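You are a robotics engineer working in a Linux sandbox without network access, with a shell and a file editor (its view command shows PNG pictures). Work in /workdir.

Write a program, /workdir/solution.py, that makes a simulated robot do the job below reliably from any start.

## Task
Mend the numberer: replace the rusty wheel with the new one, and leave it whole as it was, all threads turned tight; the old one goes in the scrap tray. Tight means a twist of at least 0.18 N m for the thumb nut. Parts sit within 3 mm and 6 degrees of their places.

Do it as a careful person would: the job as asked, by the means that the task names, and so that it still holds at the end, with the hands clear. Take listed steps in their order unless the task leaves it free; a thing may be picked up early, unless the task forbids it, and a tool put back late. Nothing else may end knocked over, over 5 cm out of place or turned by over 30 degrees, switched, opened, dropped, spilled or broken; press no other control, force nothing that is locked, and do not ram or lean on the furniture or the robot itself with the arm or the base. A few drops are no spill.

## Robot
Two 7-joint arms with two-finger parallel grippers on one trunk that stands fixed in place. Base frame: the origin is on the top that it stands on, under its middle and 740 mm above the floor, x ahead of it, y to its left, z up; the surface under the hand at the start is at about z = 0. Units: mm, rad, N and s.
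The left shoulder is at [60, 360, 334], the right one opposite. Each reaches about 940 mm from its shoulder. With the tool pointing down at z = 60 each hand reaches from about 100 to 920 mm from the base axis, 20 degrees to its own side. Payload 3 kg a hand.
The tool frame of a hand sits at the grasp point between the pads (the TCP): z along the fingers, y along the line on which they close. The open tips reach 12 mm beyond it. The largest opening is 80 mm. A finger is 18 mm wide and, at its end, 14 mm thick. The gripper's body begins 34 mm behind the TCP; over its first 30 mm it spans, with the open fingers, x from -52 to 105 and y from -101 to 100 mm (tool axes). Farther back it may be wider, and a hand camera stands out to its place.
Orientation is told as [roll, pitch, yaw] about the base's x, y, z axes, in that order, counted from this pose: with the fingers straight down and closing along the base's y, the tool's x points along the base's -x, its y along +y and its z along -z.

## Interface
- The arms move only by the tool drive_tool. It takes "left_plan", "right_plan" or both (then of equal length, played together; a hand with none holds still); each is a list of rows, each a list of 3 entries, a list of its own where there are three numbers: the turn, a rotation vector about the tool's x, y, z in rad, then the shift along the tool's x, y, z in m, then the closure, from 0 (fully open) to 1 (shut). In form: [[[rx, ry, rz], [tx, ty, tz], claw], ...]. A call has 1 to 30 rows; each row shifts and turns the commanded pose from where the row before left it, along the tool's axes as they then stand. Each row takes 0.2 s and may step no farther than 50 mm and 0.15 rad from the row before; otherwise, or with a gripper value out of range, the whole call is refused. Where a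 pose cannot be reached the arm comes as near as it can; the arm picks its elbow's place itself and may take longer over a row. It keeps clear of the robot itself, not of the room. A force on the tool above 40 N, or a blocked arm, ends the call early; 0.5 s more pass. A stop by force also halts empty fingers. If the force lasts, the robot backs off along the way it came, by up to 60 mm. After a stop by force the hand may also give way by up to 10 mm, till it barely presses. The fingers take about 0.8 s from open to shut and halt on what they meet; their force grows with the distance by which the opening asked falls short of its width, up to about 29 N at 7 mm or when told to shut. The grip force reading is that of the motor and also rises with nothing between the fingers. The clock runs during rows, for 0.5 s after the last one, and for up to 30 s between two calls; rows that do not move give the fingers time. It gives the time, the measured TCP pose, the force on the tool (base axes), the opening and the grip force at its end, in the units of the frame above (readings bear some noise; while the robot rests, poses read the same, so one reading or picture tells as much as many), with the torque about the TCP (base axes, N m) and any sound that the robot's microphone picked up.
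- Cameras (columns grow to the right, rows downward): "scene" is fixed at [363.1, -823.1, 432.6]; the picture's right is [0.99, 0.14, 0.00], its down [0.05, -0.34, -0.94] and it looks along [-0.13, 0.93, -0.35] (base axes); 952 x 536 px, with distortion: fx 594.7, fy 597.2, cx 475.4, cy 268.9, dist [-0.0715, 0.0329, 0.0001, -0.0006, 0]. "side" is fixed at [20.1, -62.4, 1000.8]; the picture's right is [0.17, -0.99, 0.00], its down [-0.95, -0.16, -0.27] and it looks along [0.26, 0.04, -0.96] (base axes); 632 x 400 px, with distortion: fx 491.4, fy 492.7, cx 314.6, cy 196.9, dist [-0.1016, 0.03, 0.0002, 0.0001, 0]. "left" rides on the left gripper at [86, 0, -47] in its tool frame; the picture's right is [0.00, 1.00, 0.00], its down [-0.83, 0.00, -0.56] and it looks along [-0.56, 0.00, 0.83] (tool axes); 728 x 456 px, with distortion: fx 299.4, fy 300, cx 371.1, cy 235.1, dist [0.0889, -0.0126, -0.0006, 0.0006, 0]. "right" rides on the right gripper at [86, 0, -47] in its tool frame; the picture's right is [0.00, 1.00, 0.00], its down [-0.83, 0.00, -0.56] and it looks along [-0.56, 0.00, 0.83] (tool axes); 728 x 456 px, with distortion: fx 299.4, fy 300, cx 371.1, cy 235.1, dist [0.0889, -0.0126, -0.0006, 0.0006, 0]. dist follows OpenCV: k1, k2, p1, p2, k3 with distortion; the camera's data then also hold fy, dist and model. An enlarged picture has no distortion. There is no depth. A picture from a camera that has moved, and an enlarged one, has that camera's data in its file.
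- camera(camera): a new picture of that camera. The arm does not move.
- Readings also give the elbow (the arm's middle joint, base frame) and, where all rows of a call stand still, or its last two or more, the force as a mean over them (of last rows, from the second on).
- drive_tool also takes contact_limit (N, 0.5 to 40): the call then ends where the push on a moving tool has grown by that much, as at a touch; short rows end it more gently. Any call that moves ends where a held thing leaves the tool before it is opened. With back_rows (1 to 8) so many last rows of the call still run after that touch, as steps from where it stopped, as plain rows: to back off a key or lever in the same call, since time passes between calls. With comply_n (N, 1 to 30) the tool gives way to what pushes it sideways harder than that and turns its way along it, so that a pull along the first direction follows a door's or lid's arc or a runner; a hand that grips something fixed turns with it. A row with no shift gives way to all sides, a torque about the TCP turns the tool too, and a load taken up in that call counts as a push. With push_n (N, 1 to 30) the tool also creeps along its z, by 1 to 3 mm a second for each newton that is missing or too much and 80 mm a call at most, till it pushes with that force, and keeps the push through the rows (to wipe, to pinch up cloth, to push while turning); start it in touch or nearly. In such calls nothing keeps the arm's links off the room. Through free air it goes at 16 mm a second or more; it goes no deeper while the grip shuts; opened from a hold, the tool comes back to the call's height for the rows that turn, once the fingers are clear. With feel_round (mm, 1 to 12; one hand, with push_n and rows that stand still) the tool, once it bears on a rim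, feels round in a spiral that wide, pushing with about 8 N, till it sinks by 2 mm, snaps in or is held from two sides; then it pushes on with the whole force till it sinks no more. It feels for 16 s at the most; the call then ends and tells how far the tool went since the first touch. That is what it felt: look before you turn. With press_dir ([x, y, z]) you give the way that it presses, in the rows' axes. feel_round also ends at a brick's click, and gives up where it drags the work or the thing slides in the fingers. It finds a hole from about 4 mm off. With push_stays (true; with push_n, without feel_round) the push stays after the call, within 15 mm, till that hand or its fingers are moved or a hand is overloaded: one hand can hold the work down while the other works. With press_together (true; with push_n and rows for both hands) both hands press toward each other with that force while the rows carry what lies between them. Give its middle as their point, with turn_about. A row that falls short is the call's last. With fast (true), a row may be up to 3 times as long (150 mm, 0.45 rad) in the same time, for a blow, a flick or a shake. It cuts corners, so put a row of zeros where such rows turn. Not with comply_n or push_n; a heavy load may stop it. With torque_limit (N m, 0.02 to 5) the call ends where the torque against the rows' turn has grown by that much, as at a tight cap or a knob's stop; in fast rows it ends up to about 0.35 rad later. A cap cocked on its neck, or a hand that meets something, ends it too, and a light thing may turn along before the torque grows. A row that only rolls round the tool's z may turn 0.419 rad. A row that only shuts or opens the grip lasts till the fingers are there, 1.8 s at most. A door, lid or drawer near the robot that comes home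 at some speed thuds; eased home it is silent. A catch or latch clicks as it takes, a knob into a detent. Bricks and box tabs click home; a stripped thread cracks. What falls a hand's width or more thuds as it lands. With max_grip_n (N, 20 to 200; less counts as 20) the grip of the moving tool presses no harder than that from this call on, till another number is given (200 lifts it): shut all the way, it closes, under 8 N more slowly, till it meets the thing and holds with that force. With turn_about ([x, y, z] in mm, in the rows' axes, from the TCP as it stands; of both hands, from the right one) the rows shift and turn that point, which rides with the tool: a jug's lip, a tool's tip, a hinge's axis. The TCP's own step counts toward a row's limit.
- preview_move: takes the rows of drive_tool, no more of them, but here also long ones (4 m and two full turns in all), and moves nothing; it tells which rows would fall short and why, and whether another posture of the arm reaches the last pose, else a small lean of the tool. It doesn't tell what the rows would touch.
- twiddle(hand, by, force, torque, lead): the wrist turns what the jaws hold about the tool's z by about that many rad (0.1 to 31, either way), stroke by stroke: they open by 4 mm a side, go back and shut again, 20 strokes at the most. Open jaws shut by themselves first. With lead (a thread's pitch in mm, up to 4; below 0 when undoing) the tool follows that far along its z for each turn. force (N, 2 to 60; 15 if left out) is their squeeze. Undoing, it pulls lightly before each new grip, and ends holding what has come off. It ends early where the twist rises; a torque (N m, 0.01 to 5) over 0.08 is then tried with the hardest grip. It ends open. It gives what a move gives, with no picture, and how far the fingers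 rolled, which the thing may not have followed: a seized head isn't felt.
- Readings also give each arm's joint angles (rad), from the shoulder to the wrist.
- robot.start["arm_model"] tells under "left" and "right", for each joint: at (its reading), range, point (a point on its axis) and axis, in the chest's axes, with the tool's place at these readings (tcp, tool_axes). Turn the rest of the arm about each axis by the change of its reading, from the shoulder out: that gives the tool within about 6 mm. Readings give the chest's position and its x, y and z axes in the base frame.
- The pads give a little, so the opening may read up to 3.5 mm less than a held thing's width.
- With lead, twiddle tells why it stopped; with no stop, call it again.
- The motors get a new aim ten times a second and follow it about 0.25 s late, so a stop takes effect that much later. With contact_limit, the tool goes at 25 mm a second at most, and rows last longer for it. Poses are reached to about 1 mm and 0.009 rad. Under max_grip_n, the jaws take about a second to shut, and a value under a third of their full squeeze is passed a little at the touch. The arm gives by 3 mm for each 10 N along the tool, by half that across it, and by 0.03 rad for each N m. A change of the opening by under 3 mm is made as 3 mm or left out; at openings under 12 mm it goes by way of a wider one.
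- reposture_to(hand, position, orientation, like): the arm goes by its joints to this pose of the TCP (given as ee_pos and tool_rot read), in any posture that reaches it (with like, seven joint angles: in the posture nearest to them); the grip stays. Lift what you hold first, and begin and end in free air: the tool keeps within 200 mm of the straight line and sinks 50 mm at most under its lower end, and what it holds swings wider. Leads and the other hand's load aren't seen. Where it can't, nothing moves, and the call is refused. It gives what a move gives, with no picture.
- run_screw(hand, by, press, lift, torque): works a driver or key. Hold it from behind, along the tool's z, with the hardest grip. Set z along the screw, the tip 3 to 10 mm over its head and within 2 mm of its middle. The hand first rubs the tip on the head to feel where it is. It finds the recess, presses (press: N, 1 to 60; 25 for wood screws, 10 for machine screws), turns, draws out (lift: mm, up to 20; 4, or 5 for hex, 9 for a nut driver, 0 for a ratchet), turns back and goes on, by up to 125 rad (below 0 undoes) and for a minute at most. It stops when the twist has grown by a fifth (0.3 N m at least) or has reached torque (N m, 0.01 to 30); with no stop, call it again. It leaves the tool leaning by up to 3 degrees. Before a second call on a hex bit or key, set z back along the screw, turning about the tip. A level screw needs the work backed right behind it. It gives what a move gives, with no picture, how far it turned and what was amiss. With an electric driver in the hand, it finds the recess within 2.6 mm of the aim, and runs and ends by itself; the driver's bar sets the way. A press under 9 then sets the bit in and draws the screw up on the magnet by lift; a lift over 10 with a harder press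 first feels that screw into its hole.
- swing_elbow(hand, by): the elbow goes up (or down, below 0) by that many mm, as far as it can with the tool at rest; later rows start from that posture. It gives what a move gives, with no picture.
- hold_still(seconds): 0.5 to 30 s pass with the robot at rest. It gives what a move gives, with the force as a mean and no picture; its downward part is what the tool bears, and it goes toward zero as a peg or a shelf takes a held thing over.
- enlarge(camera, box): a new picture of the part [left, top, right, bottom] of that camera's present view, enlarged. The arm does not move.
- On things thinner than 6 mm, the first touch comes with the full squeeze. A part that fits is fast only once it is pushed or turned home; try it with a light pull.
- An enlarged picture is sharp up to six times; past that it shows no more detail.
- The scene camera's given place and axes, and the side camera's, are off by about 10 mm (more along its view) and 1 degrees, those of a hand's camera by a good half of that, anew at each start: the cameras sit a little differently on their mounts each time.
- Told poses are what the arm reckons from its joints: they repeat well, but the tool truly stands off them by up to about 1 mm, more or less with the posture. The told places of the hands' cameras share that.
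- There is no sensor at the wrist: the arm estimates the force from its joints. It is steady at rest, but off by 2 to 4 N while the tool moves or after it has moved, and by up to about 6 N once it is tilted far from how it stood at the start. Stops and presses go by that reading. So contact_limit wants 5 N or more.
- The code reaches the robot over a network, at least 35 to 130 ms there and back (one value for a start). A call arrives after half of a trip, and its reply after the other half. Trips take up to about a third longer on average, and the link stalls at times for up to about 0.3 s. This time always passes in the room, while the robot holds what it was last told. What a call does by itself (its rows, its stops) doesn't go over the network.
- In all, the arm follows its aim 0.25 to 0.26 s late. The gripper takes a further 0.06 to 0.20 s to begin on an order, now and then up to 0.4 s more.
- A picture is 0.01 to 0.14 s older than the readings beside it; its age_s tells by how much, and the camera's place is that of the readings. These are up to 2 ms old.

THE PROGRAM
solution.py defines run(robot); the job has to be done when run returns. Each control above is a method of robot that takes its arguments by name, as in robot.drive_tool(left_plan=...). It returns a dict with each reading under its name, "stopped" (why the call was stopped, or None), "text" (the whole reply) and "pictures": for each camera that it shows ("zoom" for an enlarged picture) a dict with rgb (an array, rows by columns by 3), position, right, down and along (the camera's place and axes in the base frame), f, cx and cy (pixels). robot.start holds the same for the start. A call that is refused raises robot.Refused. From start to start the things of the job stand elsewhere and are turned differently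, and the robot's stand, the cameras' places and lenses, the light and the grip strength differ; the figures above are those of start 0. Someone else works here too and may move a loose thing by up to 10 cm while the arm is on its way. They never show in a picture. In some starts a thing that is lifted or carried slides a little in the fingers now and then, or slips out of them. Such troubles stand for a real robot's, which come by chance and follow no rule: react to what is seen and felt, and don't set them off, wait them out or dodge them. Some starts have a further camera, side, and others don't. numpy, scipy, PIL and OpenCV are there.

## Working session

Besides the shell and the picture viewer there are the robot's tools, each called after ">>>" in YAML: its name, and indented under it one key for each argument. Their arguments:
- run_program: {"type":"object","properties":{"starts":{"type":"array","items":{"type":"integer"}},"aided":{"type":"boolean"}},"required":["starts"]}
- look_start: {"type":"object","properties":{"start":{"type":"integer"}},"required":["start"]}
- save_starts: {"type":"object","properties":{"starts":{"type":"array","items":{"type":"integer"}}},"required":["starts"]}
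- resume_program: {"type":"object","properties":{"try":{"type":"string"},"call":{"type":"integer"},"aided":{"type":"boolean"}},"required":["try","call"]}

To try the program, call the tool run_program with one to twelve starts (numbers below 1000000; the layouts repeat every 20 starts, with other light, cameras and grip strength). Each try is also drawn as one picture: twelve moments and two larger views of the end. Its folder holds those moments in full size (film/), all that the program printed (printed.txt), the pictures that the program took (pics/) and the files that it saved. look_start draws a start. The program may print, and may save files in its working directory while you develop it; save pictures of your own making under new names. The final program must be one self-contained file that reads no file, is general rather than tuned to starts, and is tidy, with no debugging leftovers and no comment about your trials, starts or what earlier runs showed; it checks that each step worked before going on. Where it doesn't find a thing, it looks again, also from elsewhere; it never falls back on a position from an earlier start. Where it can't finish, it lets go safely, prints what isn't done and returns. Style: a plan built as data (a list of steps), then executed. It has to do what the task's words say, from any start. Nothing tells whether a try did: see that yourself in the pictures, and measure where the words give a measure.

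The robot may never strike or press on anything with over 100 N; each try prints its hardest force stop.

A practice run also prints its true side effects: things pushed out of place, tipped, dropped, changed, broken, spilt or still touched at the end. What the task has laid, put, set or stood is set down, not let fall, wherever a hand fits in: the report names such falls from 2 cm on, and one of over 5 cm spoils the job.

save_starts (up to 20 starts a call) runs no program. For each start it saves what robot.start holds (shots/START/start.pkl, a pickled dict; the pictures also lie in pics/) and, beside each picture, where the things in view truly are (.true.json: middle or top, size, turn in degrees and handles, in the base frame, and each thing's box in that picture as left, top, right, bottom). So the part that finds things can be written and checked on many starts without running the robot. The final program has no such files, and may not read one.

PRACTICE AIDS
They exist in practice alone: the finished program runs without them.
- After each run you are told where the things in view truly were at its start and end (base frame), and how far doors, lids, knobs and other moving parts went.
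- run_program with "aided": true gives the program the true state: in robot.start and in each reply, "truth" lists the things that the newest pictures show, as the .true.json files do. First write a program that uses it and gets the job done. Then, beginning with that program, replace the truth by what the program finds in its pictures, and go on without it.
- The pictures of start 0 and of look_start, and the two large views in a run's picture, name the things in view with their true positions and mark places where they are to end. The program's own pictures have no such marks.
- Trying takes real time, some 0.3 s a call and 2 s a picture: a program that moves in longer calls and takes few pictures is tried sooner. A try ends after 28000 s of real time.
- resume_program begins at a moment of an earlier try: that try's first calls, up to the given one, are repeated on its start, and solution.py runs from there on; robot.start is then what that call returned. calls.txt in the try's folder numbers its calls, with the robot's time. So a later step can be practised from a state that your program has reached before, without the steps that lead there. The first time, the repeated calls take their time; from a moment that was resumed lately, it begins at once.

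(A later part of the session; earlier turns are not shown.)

>>> run_program:
  starts: [120,121,122,123,124,125,126,127,128,129]

```text
start 120: the program ran to its end; ended at 825 s after 390 calls; force stops 0; side effects: none; picture: runs/056_start120/film.png
truly, at the start (base frame, mm): wheel middle [285.0, -75.0, 36.0], turned -90.0 degrees; wheel middle [285.0, -75.0, 48.0], turned -90.0 degrees; wheel middle [285.0, 45.0, 6.0], turned 158.0 degrees; wheel middle [285.0, -75.0, 72.0], turned -90.0 degrees; wheel middle [285.0, -75.0, 84.0], turned -90.0 degrees; brass bridge middle [306.0, -75.0, 96.0], turned -90.0 degrees; thumb nut middle [285.0, -75.0, 108.0], turned -90.0 degrees; rusty wheel middle [285.0, -75.0, 60.0], turned -90.0 degrees; scrap tray top [368.0, 188.0, 4.0], turned -61.0 degrees; numberer leaflet middle [553.0, -175.0, 133.0], turned -91.0 degrees; scrap tray middle [368.0, 188.0, 16.0], turned -61.0 degrees
truly, at the end (base frame, mm): wheel middle [285.0, -75.0, 36.0], turned -90.0 degrees; wheel middle [285.0, -75.0, 48.0], turned -90.0 degrees; wheel middle [285.0, -75.0, 60.0], turned -90.0 degrees; wheel middle [285.0, -75.0, 72.0], turned -90.0 degrees; wheel middle [285.0, -76.0, 84.0], turned -90.0 degrees; brass bridge middle [306.0, -75.0, 96.0], turned -90.0 degrees; thumb nut middle [285.0, -75.0, 108.0], turned -31.0 degrees; rusty wheel middle [369.0, 189.0, 10.0], turned -93.0 degrees; scrap tray top [368.0, 188.0, 4.0], turned -61.0 degrees; numberer leaflet middle [553.0, -175.0, 133.0], turned -91.0 degrees; scrap tray middle [368.0, 188.0, 16.0], turned -61.0 degrees
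Done: the numberer is mended and the rusty wheel lies in the scrap tray.

start 121: the program ran to its end; ended at 824 s after 353 calls; force stops 0; side effects: none; picture: runs/056_start121/film.png
truly, at the start (base frame, mm): wheel middle [335.0, -75.0, 36.0], turned -90.0 degrees; wheel middle [335.0, -75.0, 48.0], turned -90.0 degrees; wheel middle [179.0, -102.0, 6.0], turned -23.0 degrees; wheel middle [335.0, -75.0, 72.0], turned -90.0 degrees; wheel middle [335.0, -75.0, 84.0], turned -90.0 degrees; brass bridge middle [356.0, -75.0, 96.0], turned -90.0 degrees; thumb nut middle [335.0, -75.0, 108.0], turned -90.0 degrees; rusty wheel middle [335.0, -75.0, 60.0], turned -90.0 degrees; scrap tray top [398.0, 217.0, 4.0], turned -128.0 degrees; numberer leaflet middle [615.0, 9.0, 133.0], turned -91.0 degrees; scrap tray middle [398.0, 217.0, 16.0], turned -128.0 degrees
truly, at the end (base frame, mm): wheel middle [335.0, -75.0, 36.0], turned -90.0 degrees; wheel middle [335.0, -75.0, 48.0], turned -90.0 degrees; wheel middle [335.0, -75.0, 60.0], turned -90.0 degrees; wheel middle [335.0, -75.0, 72.0], turned -90.0 degrees; wheel middle [335.0, -75.0, 84.0], turned -90.0 degrees; brass bridge middle [356.0, -75.0, 96.0], turned -90.0 degrees; thumb nut middle [335.0, -75.0, 108.0], turned -18.0 degrees; rusty wheel middle [397.0, 216.0, 10.0], turned -36.0 degrees; scrap tray top [398.0, 217.0, 4.0], turned -128.0 degrees; numberer leaflet middle [615.0, 9.0, 133.0], turned -91.0 degrees; scrap tray middle [398.0, 217.0, 16.0], turned -128.0 degrees
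Done: the numberer is mended and the rusty wheel lies in the scrap tray.

start 122: the program ran to its end; ended at 892 s after 389 calls; force stops 0; side effects: none; picture: runs/056_start122/film.png
truly, at the start (base frame, mm): wheel middle [335.0, -75.0, 36.0], turned -90.0 degrees; wheel middle [335.0, -75.0, 48.0], turned -90.0 degrees; wheel middle [289.0, -205.0, 6.0], turned -162.0 degrees; wheel middle [335.0, -75.0, 72.0], turned -90.0 degrees; wheel middle [335.0, -75.0, 84.0], turned -90.0 degrees; brass bridge middle [356.0, -75.0, 96.0], turned -90.0 degrees; thumb nut middle [335.0, -75.0, 108.0], turned -90.0 degrees; rusty wheel middle [335.0, -75.0, 60.0], turned -90.0 degrees; scrap tray top [234.0, 200.0, 4.0], turned -118.0 degrees; numberer leaflet middle [577.0, 29.0, 133.0], turned -80.0 degrees
truly, at the end (base frame, mm): wheel middle [335.0, -75.0, 36.0], turned -90.0 degrees; wheel middle [335.0, -75.0, 48.0], turned -90.0 degrees; wheel middle [335.0, -75.0, 60.0], turned -90.0 degrees; wheel middle [335.0, -75.0, 72.0], turned -90.0 degrees; wheel middle [335.0, -75.0, 84.0], turned -90.0 degrees; brass bridge middle [356.0, -76.0, 96.0], turned -90.0 degrees; thumb nut middle [335.0, -75.0, 108.0], turned -118.0 degrees; rusty wheel middle [234.0, 199.0, 10.0], turned -7.0 degrees; scrap tray top [234.0, 200.0, 4.0], turned -118.0 degrees; numberer leaflet middle [577.0, 29.0, 133.0], turned -80.0 degrees; scrap tray middle [234.0, 200.0, 16.0], turned -118.0 degrees
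Again, as the wheel 4 is not where it was.
Done: the numberer is mended and the rusty wheel lies in the scrap tray.

start 123: the program ran to its end; ended at 1094 s after 506 calls; force stops 0; side effects: none; picture: runs/056_start123/film.png
truly, at the start (base frame, mm): wheel middle [385.0, -75.0, 36.0], turned -90.0 degrees; wheel middle [385.0, -75.0, 48.0], turned -90.0 degrees; wheel middle [500.0, -72.0, 6.0], turned 62.0 degrees; wheel middle [385.0, -75.0, 72.0], turned -90.0 degrees; wheel middle [385.0, -75.0, 84.0], turned -90.0 degrees; brass bridge middle [406.0, -75.0, 96.0], turned -90.0 degrees; thumb nut middle [385.0, -75.0, 108.0], turned -90.0 degrees; rusty wheel middle [385.0, -75.0, 60.0], turned -90.0 degrees; scrap tray top [469.0, 200.0, 4.0], turned -92.0 degrees; numberer leaflet middle [659.0, -55.0, 133.0], turned -94.0 degrees; scrap tray middle [469.0, 200.0, 16.0], turned -92.0 degrees
truly, at the end (base frame, mm): wheel middle [385.0, -75.0, 36.0], turned -90.0 degrees; wheel middle [385.0, -75.0, 48.0], turned -90.0 degrees; wheel middle [385.0, -75.0, 60.0], turned -90.0 degrees; wheel middle [385.0, -75.0, 72.0], turned -90.0 degrees; wheel middle [385.0, -75.0, 84.0], turned -90.0 degrees; brass bridge middle [406.0, -75.0, 96.0], turned -90.0 degrees; thumb nut middle [385.0, -75.0, 108.0], turned -32.0 degrees; rusty wheel middle [468.0, 200.0, 10.0], turned 7.0 degrees; scrap tray top [469.0, 200.0, 4.0], turned -92.0 degrees; numberer leaflet middle [659.0, -55.0, 133.0], turned -94.0 degrees; scrap tray middle [469.0, 200.0, 16.0], turned -92.0 degrees
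Again, as the wheel 4 has left the fingers.
Again, as the fingers did not close on the thumb nut.
Again, as the thumb nut is not where it was.
Done: the numberer is mended and the rusty wheel lies in the scrap tray.

start 124: the program ran to its end; ended at 789 s after 353 calls; force stops 0; side effects: none; picture: runs/056_start124/film.png
truly, at the start (base frame, mm): wheel middle [335.0, -75.0, 36.0], turned -90.0 degrees; wheel middle [335.0, -75.0, 48.0], turned -90.0 degrees; wheel middle [159.0, -87.0, 6.0], turned -33.0 degrees; wheel middle [335.0, -75.0, 72.0], turned -90.0 degrees; wheel middle [335.0, -75.0, 84.0], turned -90.0 degrees; brass bridge middle [356.0, -75.0, 96.0], turned -90.0 degrees; thumb nut middle [335.0, -75.0, 108.0], turned -90.0 degrees; rusty wheel middle [335.0, -75.0, 60.0], turned -90.0 degrees; scrap tray top [253.0, 229.0, 4.0], turned -118.0 degrees; numberer leaflet middle [585.0, -65.0, 133.0], turned -81.0 degrees
truly, at the end (base frame, mm): wheel middle [335.0, -75.0, 36.0], turned -90.0 degrees; wheel middle [335.0, -75.0, 48.0], turned -90.0 degrees; wheel middle [335.0, -75.0, 60.0], turned -90.0 degrees; wheel middle [335.0, -75.0, 72.0], turned -90.0 degrees; wheel middle [335.0, -75.0, 84.0], turned -90.0 degrees; brass bridge middle [356.0, -75.0, 96.0], turned -90.0 degrees; thumb nut middle [335.0, -75.0, 108.0], turned -27.0 degrees; rusty wheel middle [262.0, 223.0, 10.0], turned -7.0 degrees; scrap tray top [253.0, 229.0, 4.0], turned -118.0 degrees; numberer leaflet middle [585.0, -65.0, 133.0], turned -81.0 degrees; scrap tray middle [253.0, 229.0, 16.0], turned -118.0 degrees
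Done: the numberer is mended and the rusty wheel lies in the scrap tray.

start 125: the program ran to its end; ended at 797 s after 343 calls; force stops 0; side effects: none; picture: runs/056_start125/film.png
truly, at the start (base frame, mm): wheel middle [385.0, -75.0, 36.0], turned -90.0 degrees; wheel middle [385.0, -75.0, 48.0], turned -90.0 degrees; wheel middle [229.0, -129.0, 6.0], turned 16.0 degrees; wheel middle [385.0, -75.0, 72.0], turned -90.0 degrees; wheel middle [385.0, -75.0, 84.0], turned -90.0 degrees; brass bridge middle [406.0, -75.0, 96.0], turned -90.0 degrees; thumb nut middle [385.0, -75.0, 108.0], turned -90.0 degrees; rusty wheel middle [385.0, -75.0, 60.0], turned -90.0 degrees; scrap tray top [486.0, 193.0, 4.0], turned -53.0 degrees; numberer leaflet middle [660.0, -145.0, 133.0], turned -93.0 degrees; scrap tray middle [486.0, 193.0, 16.0], turned -53.0 degrees
truly, at the end (base frame, mm): wheel middle [385.0, -75.0, 36.0], turned -90.0 degrees; wheel middle [385.0, -75.0, 48.0], turned -90.0 degrees; wheel middle [385.0, -75.0, 60.0], turned -90.0 degrees; wheel middle [385.0, -76.0, 72.0], turned -90.0 degrees; wheel middle [385.0, -75.0, 84.0], turned -90.0 degrees; brass bridge middle [406.0, -75.0, 96.0], turned -90.0 degrees; thumb nut middle [385.0, -75.0, 108.0], turned -27.0 degrees; rusty wheel middle [487.0, 194.0, 10.0], turned -79.0 degrees; scrap tray top [486.0, 193.0, 4.0], turned -53.0 degrees; scrap tray middle [486.0, 193.0, 16.0], turned -53.0 degrees; numberer leaflet middle [660.0, -145.0, 133.0], turned -93.0 degrees
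Done: the numberer is mended and the rusty wheel lies in the scrap tray.

start 126: the program ran to its end; ended at 858 s after 401 calls; force stops 0; side effects: none; picture: runs/056_start126/film.png
truly, at the start (base frame, mm): wheel middle [335.0, -75.0, 36.0], turned -90.0 degrees; wheel middle [335.0, -75.0, 48.0], turned -90.0 degrees; wheel middle [256.0, -203.0, 6.0], turned 120.0 degrees; wheel middle [335.0, -75.0, 72.0], turned -90.0 degrees; wheel middle [335.0, -75.0, 84.0], turned -90.0 degrees; brass bridge middle [356.0, -75.0, 96.0], turned -90.0 degrees; thumb nut middle [335.0, -75.0, 108.0], turned -90.0 degrees; rusty wheel middle [335.0, -75.0, 60.0], turned -90.0 degrees; scrap tray top [266.0, 165.0, 4.0], turned -107.0 degrees; numberer leaflet middle [576.0, -57.0, 133.0], turned -79.0 degrees; scrap tray middle [266.0, 165.0, 16.0], turned -107.0 degrees
truly, at the end (base frame, mm): wheel middle [335.0, -75.0, 36.0], turned -90.0 degrees; wheel middle [335.0, -75.0, 48.0], turned -90.0 degrees; wheel middle [335.0, -75.0, 60.0], turned -90.0 degrees; wheel middle [335.0, -75.0, 72.0], turned -90.0 degrees; wheel middle [335.0, -75.0, 84.0], turned -90.0 degrees; brass bridge middle [357.0, -76.0, 96.0], turned -90.0 degrees; thumb nut middle [335.0, -75.0, 108.0], turned -124.0 degrees; rusty wheel middle [264.0, 166.0, 10.0], turned -7.0 degrees; scrap tray top [266.0, 165.0, 4.0], turned -107.0 degrees; numberer leaflet middle [576.0, -57.0, 133.0], turned -79.0 degrees; scrap tray middle [266.0, 165.0, 16.0], turned -107.0 degrees
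Again, as the new wheel has left the fingers.
Done: the numberer is mended and the rusty wheel lies in the scrap tray.

start 127: the program ran to its end; ended at 968 s after 474 calls; force stops 0; side effects: none; picture: runs/056_start127/film.png
truly, at the start (base frame, mm): wheel middle [335.0, -75.0, 36.0], turned -90.0 degrees; wheel middle [335.0, -75.0, 48.0], turned -90.0 degrees; wheel middle [270.0, -228.0, 6.0], turned 45.0 degrees; wheel middle [335.0, -75.0, 72.0], turned -90.0 degrees; wheel middle [335.0, -75.0, 84.0], turned -90.0 degrees; brass bridge middle [356.0, -75.0, 96.0], turned -90.0 degrees; thumb nut middle [335.0, -75.0, 108.0], turned -90.0 degrees; rusty wheel middle [335.0, -75.0, 60.0], turned -90.0 degrees; scrap tray top [218.0, 212.0, 4.0], turned -87.0 degrees; numberer leaflet middle [571.0, -116.0, 133.0], turned -95.0 degrees
truly, at the end (base frame, mm): wheel middle [335.0, -75.0, 36.0], turned -90.0 degrees; wheel middle [335.0, -75.0, 48.0], turned -90.0 degrees; wheel middle [335.0, -75.0, 60.0], turned -90.0 degrees; wheel middle [335.0, -75.0, 72.0], turned -90.0 degrees; wheel middle [335.0, -75.0, 84.0], turned -90.0 degrees; brass bridge middle [356.0, -75.0, 96.0], turned -90.0 degrees; thumb nut middle [335.0, -75.0, 108.0], turned -120.0 degrees; rusty wheel middle [229.0, 213.0, 10.0], turned 21.0 degrees; scrap tray top [218.0, 212.0, 4.0], turned -87.0 degrees; numberer leaflet middle [571.0, -116.0, 133.0], turned -95.0 degrees; scrap tray middle [218.0, 212.0, 16.0], turned -87.0 degrees
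Again, as the wheel 5 has left the fingers.
Again, as the wheel 5 has left the fingers.
Again, as the fingers did not close on the bridge.
Again, as the bridge is not where it was.
Done: the numberer is mended and the rusty wheel lies in the scrap tray.

start 128: the program ran to its end; ended at 825 s after 357 calls; force stops 0; side effects: none; picture: runs/056_start128/film.png
truly, at the start (base frame, mm): wheel middle [285.0, -75.0, 36.0], turned -90.0 degrees; wheel middle [285.0, -75.0, 48.0], turned -90.0 degrees; wheel middle [298.0, -181.0, 6.0], turned 133.0 degrees; wheel middle [285.0, -75.0, 72.0], turned -90.0 degrees; wheel middle [285.0, -75.0, 84.0], turned -90.0 degrees; brass bridge middle [306.0, -75.0, 96.0], turned -90.0 degrees; thumb nut middle [285.0, -75.0, 108.0], turned -90.0 degrees; rusty wheel middle [285.0, -75.0, 60.0], turned -90.0 degrees; scrap tray top [247.0, 258.0, 4.0], turned -93.0 degrees; numberer leaflet middle [569.0, -19.0, 133.0], turned -88.0 degrees
truly, at the end (base frame, mm): wheel middle [285.0, -75.0, 36.0], turned -90.0 degrees; wheel middle [285.0, -75.0, 48.0], turned -90.0 degrees; wheel middle [285.0, -76.0, 60.0], turned -90.0 degrees; wheel middle [285.0, -75.0, 72.0], turned -90.0 degrees; wheel middle [285.0, -75.0, 84.0], turned -90.0 degrees; brass bridge middle [306.0, -75.0, 96.0], turned -90.0 degrees; thumb nut middle [285.0, -75.0, 108.0], turned -114.0 degrees; rusty wheel middle [246.0, 257.0, 10.0], turned 36.0 degrees; scrap tray top [247.0, 258.0, 4.0], turned -93.0 degrees; numberer leaflet middle [569.0, -19.0, 133.0], turned -88.0 degrees; scrap tray middle [247.0, 258.0, 16.0], turned -93.0 degrees
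Done: the numberer is mended and the rusty wheel lies in the scrap tray.

start 129: the program ran to its end; ended at 917 s after 423 calls; force stops 0; side effects: none; picture: runs/056_start129/film.png
truly, at the start (base frame, mm): wheel middle [385.0, -75.0, 36.0], turned -90.0 degrees; wheel middle [385.0, -75.0, 48.0], turned -90.0 degrees; wheel middle [420.0, -253.0, 6.0], turned 101.0 degrees; wheel middle [385.0, -75.0, 72.0], turned -90.0 degrees; wheel middle [385.0, -75.0, 84.0], turned -90.0 degrees; brass bridge middle [406.0, -75.0, 96.0], turned -90.0 degrees; thumb nut middle [385.0, -75.0, 108.0], turned -90.0 degrees; rusty wheel middle [385.0, -75.0, 60.0], turned -90.0 degrees; scrap tray top [307.0, 196.0, 4.0], turned -72.0 degrees; numberer leaflet middle [635.0, -61.0, 133.0], turned -83.0 degrees
truly, at the end (base frame, mm): wheel middle [385.0, -75.0, 36.0], turned -90.0 degrees; wheel middle [385.0, -75.0, 48.0], turned -90.0 degrees; wheel middle [385.0, -75.0, 60.0], turned -90.0 degrees; wheel middle [385.0, -75.0, 72.0], turned -90.0 degrees; wheel middle [385.0, -76.0, 84.0], turned -90.0 degrees; brass bridge middle [407.0, -75.0, 96.0], turned -90.0 degrees; thumb nut middle [385.0, -75.0, 108.0], turned -82.0 degrees; rusty wheel middle [308.0, 197.0, 10.0], turned -93.0 degrees; scrap tray top [307.0, 196.0, 4.0], turned -72.0 degrees; numberer leaflet middle [635.0, -61.0, 133.0], turned -83.0 degrees; scrap tray middle [307.0, 196.0, 16.0], turned -72.0 degrees
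Again, as the wheel 4 has left the fingers.
Again, as the bridge has left the fingers.
Done: the numberer is mended and the rusty wheel lies in the scrap tray.
```

View /workdir/runs/056_start127/film.png

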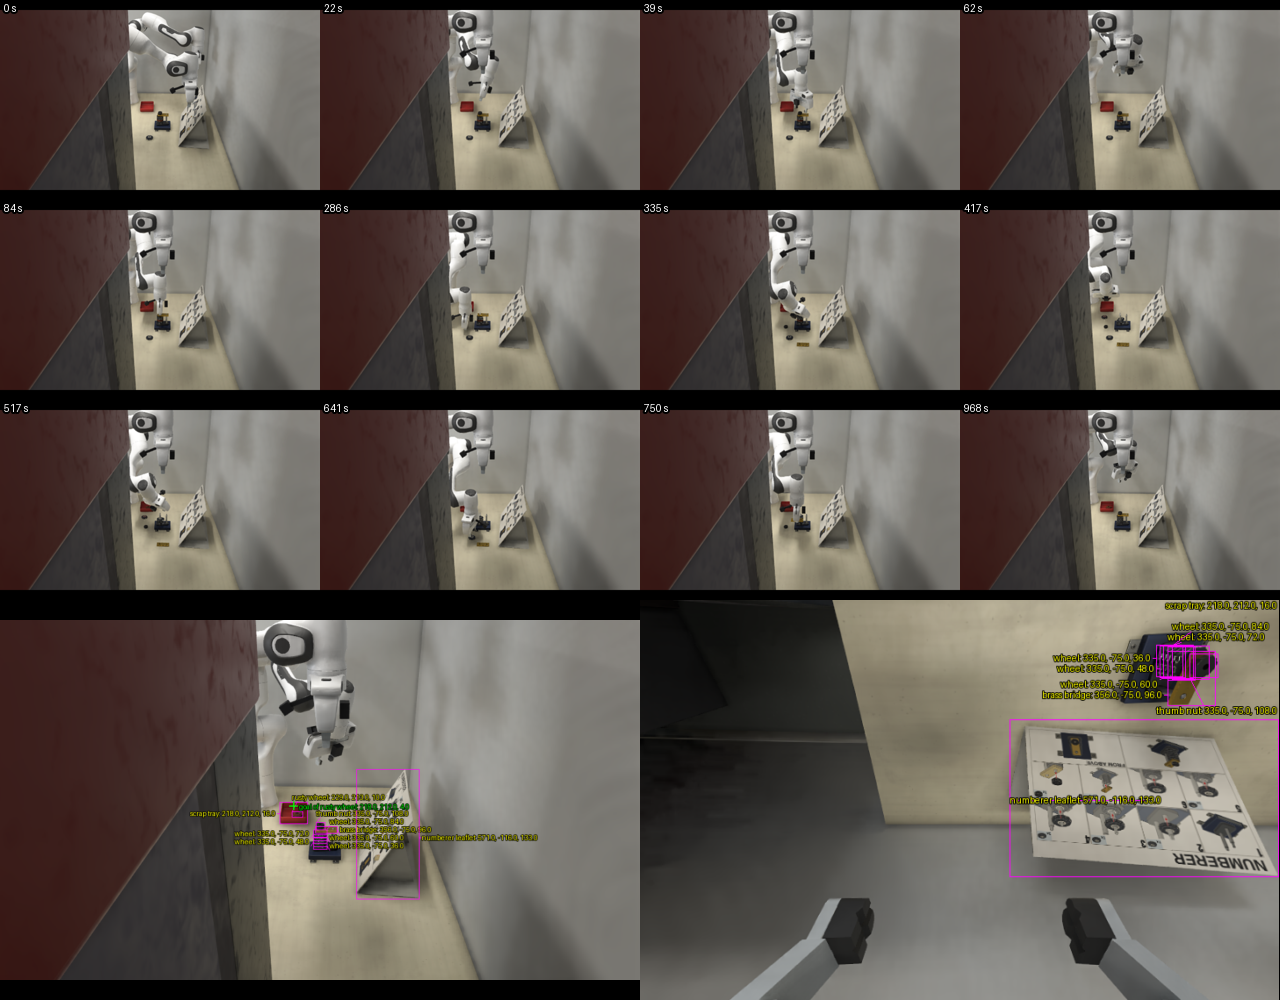

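>>> run_program:
  starts: [130,131,132,133,134,135,136,137,138,139]

```text
start 130: the program ran to its end; ended at 916 s after 452 calls; force stops 0; side effects: none; picture: runs/057_start130/film.png
truly, at the start (base frame, mm): wheel middle [335.0, -75.0, 36.0], turned -90.0 degrees; wheel middle [335.0, -75.0, 48.0], turned -90.0 degrees; wheel middle [199.0, -150.0, 6.0], turned 82.0 degrees; wheel middle [335.0, -75.0, 72.0], turned -90.0 degrees; wheel middle [335.0, -75.0, 84.0], turned -90.0 degrees; brass bridge middle [356.0, -75.0, 96.0], turned -90.0 degrees; thumb nut middle [335.0, -75.0, 108.0], turned -90.0 degrees; rusty wheel middle [335.0, -75.0, 60.0], turned -90.0 degrees; scrap tray top [336.0, 218.0, 4.0], turned -122.0 degrees; numberer leaflet middle [589.0, -114.0, 133.0], turned -101.0 degrees
truly, at the end (base frame, mm): wheel middle [335.0, -75.0, 36.0], turned -90.0 degrees; wheel middle [335.0, -75.0, 48.0], turned -90.0 degrees; wheel middle [335.0, -75.0, 60.0], turned -90.0 degrees; wheel middle [335.0, -75.0, 72.0], turned -90.0 degrees; wheel middle [335.0, -75.0, 84.0], turned -90.0 degrees; brass bridge middle [356.0, -75.0, 96.0], turned -90.0 degrees; thumb nut middle [335.0, -75.0, 108.0], turned -30.0 degrees; rusty wheel middle [337.0, 217.0, 10.0], turned -21.0 degrees; scrap tray top [336.0, 218.0, 4.0], turned -122.0 degrees; numberer leaflet middle [589.0, -114.0, 133.0], turned -101.0 degrees; scrap tray middle [336.0, 218.0, 16.0], turned -122.0 degrees
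Again, as the wheel 5 is not where it was.
Done: the numberer is mended and the rusty wheel lies in the scrap tray.

start 131: the program ran to its end; ended at 816 s after 348 calls; force stops 0; side effects: none; picture: runs/057_start131/film.png
truly, at the start (base frame, mm): wheel middle [385.0, -25.0, 36.0], turned -90.0 degrees; wheel middle [385.0, -25.0, 48.0], turned -90.0 degrees; wheel middle [274.0, -277.0, 6.0], turned 91.0 degrees; wheel middle [385.0, -25.0, 72.0], turned -90.0 degrees; wheel middle [385.0, -25.0, 84.0], turned -90.0 degrees; brass bridge middle [406.0, -25.0, 96.0], turned -90.0 degrees; thumb nut middle [385.0, -25.0, 108.0], turned -90.0 degrees; rusty wheel middle [385.0, -25.0, 60.0], turned -90.0 degrees; scrap tray top [351.0, 306.0, 4.0], turned -90.0 degrees; numberer leaflet middle [582.0, 97.0, 133.0], turned -93.0 degrees; scrap tray middle [351.0, 306.0, 16.0], turned -90.0 degrees
truly, at the end (base frame, mm): wheel middle [385.0, -25.0, 36.0], turned -90.0 degrees; wheel middle [385.0, -25.0, 48.0], turned -90.0 degrees; wheel middle [385.0, -25.0, 60.0], turned -90.0 degrees; wheel middle [385.0, -25.0, 72.0], turned -90.0 degrees; wheel middle [385.0, -25.0, 84.0], turned -90.0 degrees; brass bridge middle [406.0, -25.0, 96.0], turned -90.0 degrees; thumb nut middle [385.0, -25.0, 108.0], turned -113.0 degrees; rusty wheel middle [347.0, 308.0, 10.0], turned 7.0 degrees; scrap tray top [351.0, 306.0, 4.0], turned -90.0 degrees; numberer leaflet middle [582.0, 97.0, 133.0], turned -93.0 degrees; scrap tray middle [351.0, 306.0, 16.0], turned -90.0 degrees
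Done: the numberer is mended and the rusty wheel lies in the scrap tray.

start 132: the program ran to its end; ended at 930 s after 446 calls; force stops 0; side effects: none; picture: runs/057_start132/film.png
truly, at the start (base frame, mm): wheel middle [285.0, -25.0, 36.0], turned -90.0 degrees; wheel middle [285.0, -25.0, 48.0], turned -90.0 degrees; wheel middle [150.0, -210.0, 6.0], turned 15.0 degrees; wheel middle [285.0, -25.0, 72.0], turned -90.0 degrees; wheel middle [285.0, -25.0, 84.0], turned -90.0 degrees; brass bridge middle [306.0, -25.0, 96.0], turned -90.0 degrees; thumb nut middle [285.0, -25.0, 108.0], turned -90.0 degrees; rusty wheel middle [285.0, -25.0, 60.0], turned -90.0 degrees; scrap tray top [413.0, 299.0, 4.0], turned -102.0 degrees; numberer leaflet middle [511.0, -110.0, 133.0], turned -77.0 degrees; scrap tray middle [413.0, 299.0, 16.0], turned -102.0 degrees
truly, at the end (base frame, mm): wheel middle [285.0, -25.0, 36.0], turned -90.0 degrees; wheel middle [285.0, -25.0, 48.0], turned -90.0 degrees; wheel middle [285.0, -25.0, 60.0], turned -90.0 degrees; wheel middle [285.0, -25.0, 72.0], turned -90.0 degrees; wheel middle [285.0, -25.0, 84.0], turned -90.0 degrees; brass bridge middle [306.0, -24.0, 96.0], turned -90.0 degrees; thumb nut middle [285.0, -25.0, 108.0], turned 1.0 degrees; rusty wheel middle [409.0, 303.0, 10.0], turned -8.0 degrees; numberer leaflet middle [511.0, -110.0, 133.0], turned -77.0 degrees; scrap tray middle [413.0, 299.0, 16.0], turned -102.0 degrees
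Again, as the bridge has left the fingers.
Again, as the new wheel has left the fingers.
Done: the numberer is mended and the rusty wheel lies in the scrap tray.

start 133: the program ran to its end; ended at 900 s after 437 calls; force stops 0; side effects: none; picture: runs/057_start133/film.png
truly, at the start (base frame, mm): wheel middle [385.0, -75.0, 36.0], turned -90.0 degrees; wheel middle [385.0, -75.0, 48.0], turned -90.0 degrees; wheel middle [438.0, -213.0, 6.0], turned -62.0 degrees; wheel middle [385.0, -75.0, 72.0], turned -90.0 degrees; wheel middle [385.0, -75.0, 84.0], turned -90.0 degrees; brass bridge middle [406.0, -75.0, 96.0], turned -90.0 degrees; thumb nut middle [385.0, -75.0, 108.0], turned -90.0 degrees; rusty wheel middle [385.0, -75.0, 60.0], turned -90.0 degrees; scrap tray top [369.0, 265.0, 4.0], turned -69.0 degrees; numberer leaflet middle [608.0, -125.0, 133.0], turned -88.0 degrees; scrap tray middle [369.0, 265.0, 16.0], turned -69.0 degrees
truly, at the end (base frame, mm): wheel middle [385.0, -75.0, 36.0], turned -90.0 degrees; wheel middle [385.0, -75.0, 48.0], turned -90.0 degrees; wheel middle [385.0, -76.0, 60.0], turned -90.0 degrees; wheel middle [385.0, -75.0, 72.0], turned -90.0 degrees; wheel middle [385.0, -75.0, 84.0], turned -90.0 degrees; brass bridge middle [406.0, -75.0, 96.0], turned -90.0 degrees; thumb nut middle [385.0, -75.0, 108.0], turned -84.0 degrees; rusty wheel middle [370.0, 265.0, 10.0], turned -93.0 degrees; scrap tray top [369.0, 265.0, 4.0], turned -69.0 degrees; numberer leaflet middle [608.0, -125.0, 133.0], turned -88.0 degrees; scrap tray middle [369.0, 265.0, 16.0], turned -69.0 degrees
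Again, as the wheel 4 is not where it was.
Done: the numberer is mended and the rusty wheel lies in the scrap tray.

start 134: the program ran to its end; ended at 808 s after 344 calls; force stops 0; side effects: none; picture: runs/057_start134/film.png
truly, at the start (base frame, mm): wheel middle [385.0, -25.0, 36.0], turned -90.0 degrees; wheel middle [385.0, -25.0, 48.0], turned -90.0 degrees; wheel middle [271.0, -181.0, 6.0], turned 59.0 degrees; wheel middle [385.0, -25.0, 72.0], turned -90.0 degrees; wheel middle [385.0, -25.0, 84.0], turned -90.0 degrees; brass bridge middle [406.0, -25.0, 96.0], turned -90.0 degrees; thumb nut middle [385.0, -25.0, 108.0], turned -90.0 degrees; rusty wheel middle [385.0, -25.0, 60.0], turned -90.0 degrees; scrap tray top [330.0, 210.0, 4.0], turned -85.0 degrees; numberer leaflet middle [638.0, -17.0, 133.0], turned -100.0 degrees; scrap tray middle [330.0, 210.0, 16.0], turned -85.0 degrees
truly, at the end (base frame, mm): wheel middle [385.0, -25.0, 36.0], turned -90.0 degrees; wheel middle [385.0, -25.0, 48.0], turned -90.0 degrees; wheel middle [385.0, -25.0, 60.0], turned -90.0 degrees; wheel middle [385.0, -25.0, 72.0], turned -90.0 degrees; wheel middle [385.0, -25.0, 84.0], turned -90.0 degrees; brass bridge middle [406.0, -25.0, 96.0], turned -90.0 degrees; thumb nut middle [385.0, -25.0, 108.0], turned -118.0 degrees; rusty wheel middle [328.0, 211.0, 10.0], turned 7.0 degrees; scrap tray top [330.0, 210.0, 4.0], turned -85.0 degrees; numberer leaflet middle [638.0, -17.0, 133.0], turned -100.0 degrees; scrap tray middle [330.0, 210.0, 16.0], turned -85.0 degrees
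Done: the numberer is mended and the rusty wheel lies in the scrap tray.

start 135: the program ran to its end; ended at 828 s after 354 calls; force stops 0; side effects: none; picture: runs/057_start135/film.png
truly, at the start (base frame, mm): wheel middle [385.0, -25.0, 36.0], turned -90.0 degrees; wheel middle [385.0, -25.0, 48.0], turned -90.0 degrees; wheel middle [288.0, -171.0, 6.0], turned -156.0 degrees; wheel middle [385.0, -25.0, 72.0], turned -90.0 degrees; wheel middle [385.0, -25.0, 84.0], turned -90.0 degrees; brass bridge middle [406.0, -25.0, 96.0], turned -90.0 degrees; thumb nut middle [385.0, -25.0, 108.0], turned -90.0 degrees; rusty wheel middle [385.0, -25.0, 60.0], turned -90.0 degrees; scrap tray top [323.0, 166.0, 4.0], turned -105.0 degrees; numberer leaflet middle [658.0, -46.0, 133.0], turned -96.0 degrees; scrap tray middle [323.0, 166.0, 16.0], turned -105.0 degrees
truly, at the end (base frame, mm): wheel middle [385.0, -25.0, 36.0], turned -90.0 degrees; wheel middle [385.0, -25.0, 48.0], turned -90.0 degrees; wheel middle [385.0, -25.0, 60.0], turned -90.0 degrees; wheel middle [385.0, -25.0, 72.0], turned -90.0 degrees; wheel middle [385.0, -25.0, 84.0], turned -90.0 degrees; brass bridge middle [406.0, -25.0, 96.0], turned -90.0 degrees; thumb nut middle [385.0, -25.0, 108.0], turned -115.0 degrees; rusty wheel middle [321.0, 167.0, 10.0], turned -7.0 degrees; scrap tray top [323.0, 166.0, 4.0], turned -105.0 degrees; scrap tray middle [323.0, 166.0, 16.0], turned -105.0 degrees; numberer leaflet middle [658.0, -46.0, 133.0], turned -96.0 degrees
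Done: the numberer is mended and the rusty wheel lies in the scrap tray.

start 136: the program ran to its end; ended at 774 s after 337 calls; force stops 0; side effects: none; picture: runs/057_start136/film.png
truly, at the start (base frame, mm): wheel middle [385.0, -25.0, 36.0], turned -90.0 degrees; wheel middle [385.0, -25.0, 48.0], turned -90.0 degrees; wheel middle [367.0, -228.0, 6.0], turned -72.0 degrees; wheel middle [385.0, -25.0, 72.0], turned -90.0 degrees; wheel middle [385.0, -25.0, 84.0], turned -90.0 degrees; brass bridge middle [406.0, -25.0, 96.0], turned -90.0 degrees; thumb nut middle [385.0, -25.0, 108.0], turned -90.0 degrees; rusty wheel middle [385.0, -25.0, 60.0], turned -90.0 degrees; scrap tray top [373.0, 234.0, 4.0], turned -108.0 degrees; numberer leaflet middle [653.0, 42.0, 133.0], turned -90.0 degrees
truly, at the end (base frame, mm): wheel middle [385.0, -25.0, 36.0], turned -90.0 degrees; wheel middle [385.0, -25.0, 48.0], turned -90.0 degrees; wheel middle [385.0, -25.0, 60.0], turned -90.0 degrees; wheel middle [385.0, -25.0, 72.0], turned -90.0 degrees; wheel middle [385.0, -25.0, 84.0], turned -90.0 degrees; brass bridge middle [406.0, -25.0, 96.0], turned -90.0 degrees; thumb nut middle [385.0, -25.0, 108.0], turned -121.0 degrees; rusty wheel middle [373.0, 233.0, 10.0], turned -7.0 degrees; scrap tray top [373.0, 234.0, 4.0], turned -108.0 degrees; numberer leaflet middle [653.0, 42.0, 133.0], turned -90.0 degrees; scrap tray middle [373.0, 234.0, 16.0], turned -108.0 degrees
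Done: the numberer is mended and the rusty wheel lies in the scrap tray.

start 137: the program ran to its end; ended at 944 s after 460 calls; force stops 0; side effects: none; picture: runs/057_start137/film.png
truly, at the start (base frame, mm): wheel middle [385.0, -25.0, 36.0], turned -90.0 degrees; wheel middle [385.0, -25.0, 48.0], turned -90.0 degrees; wheel middle [258.0, -230.0, 6.0], turned 126.0 degrees; wheel middle [385.0, -25.0, 72.0], turned -90.0 degrees; wheel middle [385.0, -25.0, 84.0], turned -90.0 degrees; brass bridge middle [406.0, -25.0, 96.0], turned -90.0 degrees; thumb nut middle [385.0, -25.0, 108.0], turned -90.0 degrees; rusty wheel middle [385.0, -25.0, 60.0], turned -90.0 degrees; scrap tray top [308.0, 239.0, 4.0], turned -121.0 degrees; numberer leaflet middle [638.0, -46.0, 133.0], turned -98.0 degrees
truly, at the end (base frame, mm): wheel middle [385.0, -25.0, 36.0], turned -90.0 degrees; wheel middle [385.0, -25.0, 48.0], turned -90.0 degrees; wheel middle [385.0, -25.0, 60.0], turned -90.0 degrees; wheel middle [385.0, -25.0, 72.0], turned -90.0 degrees; wheel middle [385.0, -25.0, 84.0], turned -90.0 degrees; brass bridge middle [407.0, -25.0, 96.0], turned -90.0 degrees; thumb nut middle [385.0, -25.0, 108.0], turned 62.0 degrees; rusty wheel middle [306.0, 241.0, 10.0], turned -21.0 degrees; scrap tray top [308.0, 239.0, 4.0], turned -121.0 degrees; numberer leaflet middle [638.0, -46.0, 133.0], turned -98.0 degrees; scrap tray middle [308.0, 239.0, 16.0], turned -121.0 degrees
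Again, as the new wheel has left the fingers.
Again, as the new wheel has left the fingers.
Again, as the wheel 4 has left the fingers.
Done: the numberer is mended and the rusty wheel lies in the scrap tray.

start 138: the program ran to its end; ended at 771 s after 343 calls; force stops 0; side effects: none; picture: runs/057_start138/film.png
truly, at the start (base frame, mm): wheel middle [385.0, -75.0, 36.0], turned -90.0 degrees; wheel middle [385.0, -75.0, 48.0], turned -90.0 degrees; wheel middle [392.0, -203.0, 6.0], turned -26.0 degrees; wheel middle [385.0, -75.0, 72.0], turned -90.0 degrees; wheel middle [385.0, -75.0, 84.0], turned -90.0 degrees; brass bridge middle [406.0, -75.0, 96.0], turned -90.0 degrees; thumb nut middle [385.0, -75.0, 108.0], turned -90.0 degrees; rusty wheel middle [385.0, -75.0, 60.0], turned -90.0 degrees; scrap tray top [281.0, 212.0, 4.0], turned -64.0 degrees; numberer leaflet middle [654.0, -184.0, 133.0], turned -98.0 degrees
truly, at the end (base frame, mm): wheel middle [385.0, -75.0, 36.0], turned -90.0 degrees; wheel middle [385.0, -75.0, 48.0], turned -90.0 degrees; wheel middle [385.0, -75.0, 60.0], turned -90.0 degrees; wheel middle [385.0, -76.0, 72.0], turned -90.0 degrees; wheel middle [385.0, -75.0, 84.0], turned -90.0 degrees; brass bridge middle [406.0, -75.0, 96.0], turned -90.0 degrees; thumb nut middle [385.0, -75.0, 108.0], turned -85.0 degrees; rusty wheel middle [279.0, 211.0, 10.0], turned 36.0 degrees; scrap tray top [281.0, 212.0, 4.0], turned -64.0 degrees; scrap tray middle [281.0, 212.0, 16.0], turned -64.0 degrees; numberer leaflet middle [654.0, -184.0, 133.0], turned -98.0 degrees
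Done: the numberer is mended and the rusty wheel lies in the scrap tray.

start 139: the program ran to its end; ended at 818 s after 380 calls; force stops 0; side effects: none; picture: runs/057_start139/film.png
truly, at the start (base frame, mm): wheel middle [235.0, 25.0, 36.0], turned -90.0 degrees; wheel middle [235.0, 25.0, 48.0], turned -90.0 degrees; wheel middle [214.0, -82.0, 6.0], turned -38.0 degrees; wheel middle [235.0, 25.0, 72.0], turned -90.0 degrees; wheel middle [235.0, 25.0, 84.0], turned -90.0 degrees; brass bridge middle [256.0, 25.0, 96.0], turned -90.0 degrees; thumb nut middle [235.0, 25.0, 108.0], turned -90.0 degrees; rusty wheel middle [235.0, 25.0, 60.0], turned -90.0 degrees; scrap tray top [295.0, 358.0, 4.0], turned -56.0 degrees; numberer leaflet middle [462.0, -71.0, 133.0], turned -97.0 degrees; scrap tray middle [295.0, 358.0, 16.0], turned -56.0 degrees
truly, at the end (base frame, mm): wheel middle [235.0, 25.0, 36.0], turned -90.0 degrees; wheel middle [235.0, 25.0, 48.0], turned -90.0 degrees; wheel middle [235.0, 25.0, 60.0], turned -90.0 degrees; wheel middle [235.0, 25.0, 72.0], turned -90.0 degrees; wheel middle [235.0, 24.0, 84.0], turned -90.0 degrees; brass bridge middle [256.0, 25.0, 96.0], turned -90.0 degrees; thumb nut middle [235.0, 25.0, 108.0], turned -83.0 degrees; rusty wheel middle [302.0, 361.0, 10.0], turned 65.0 degrees; scrap tray top [295.0, 358.0, 4.0], turned -56.0 degrees; numberer leaflet middle [462.0, -71.0, 133.0], turned -97.0 degrees
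Done: the numberer is mended and the rusty wheel lies in the scrap tray.
```

```bash
cd /workdir; md5sum solution.py dev/final_v2.py runs/056_start120/solution.py runs/057_start139/solution.py; echo slips; grep -c "left the fingers" runs/05[67]_start*/printed.txt | grep -v ":0"; echo elsewhere; grep -c "not where it was" runs/05[67]_start*/printed.txt | grep -v ":0"; echo empty; grep -c "did not close" runs/05[67]_start*/printed.txt | grep -v ":0"; grep -l "^Done" runs/05[67]_start*/printed.txt | wc -l
```

```text
ebd49507ddde17a1200595bfab1b3117  solution.py
ebd49507ddde17a1200595bfab1b3117  dev/final_v2.py
ebd49507ddde17a1200595bfab1b3117  runs/056_start120/solution.py
ebd49507ddde17a1200595bfab1b3117  runs/057_start139/solution.py
slips
runs/056_start123/printed.txt:1
runs/056_start126/printed.txt:1
runs/056_start127/printed.txt:2
runs/056_start129/printed.txt:2
runs/057_start132/printed.txt:2
runs/057_start137/printed.txt:3
elsewhere
runs/056_start122/printed.txt:1
runs/056_start123/printed.txt:1
runs/056_start127/printed.txt:1
runs/057_start130/printed.txt:1
runs/057_start133/printed.txt:1
empty
runs/056_start123/printed.txt:1
runs/056_start127/printed.txt:1
20
```

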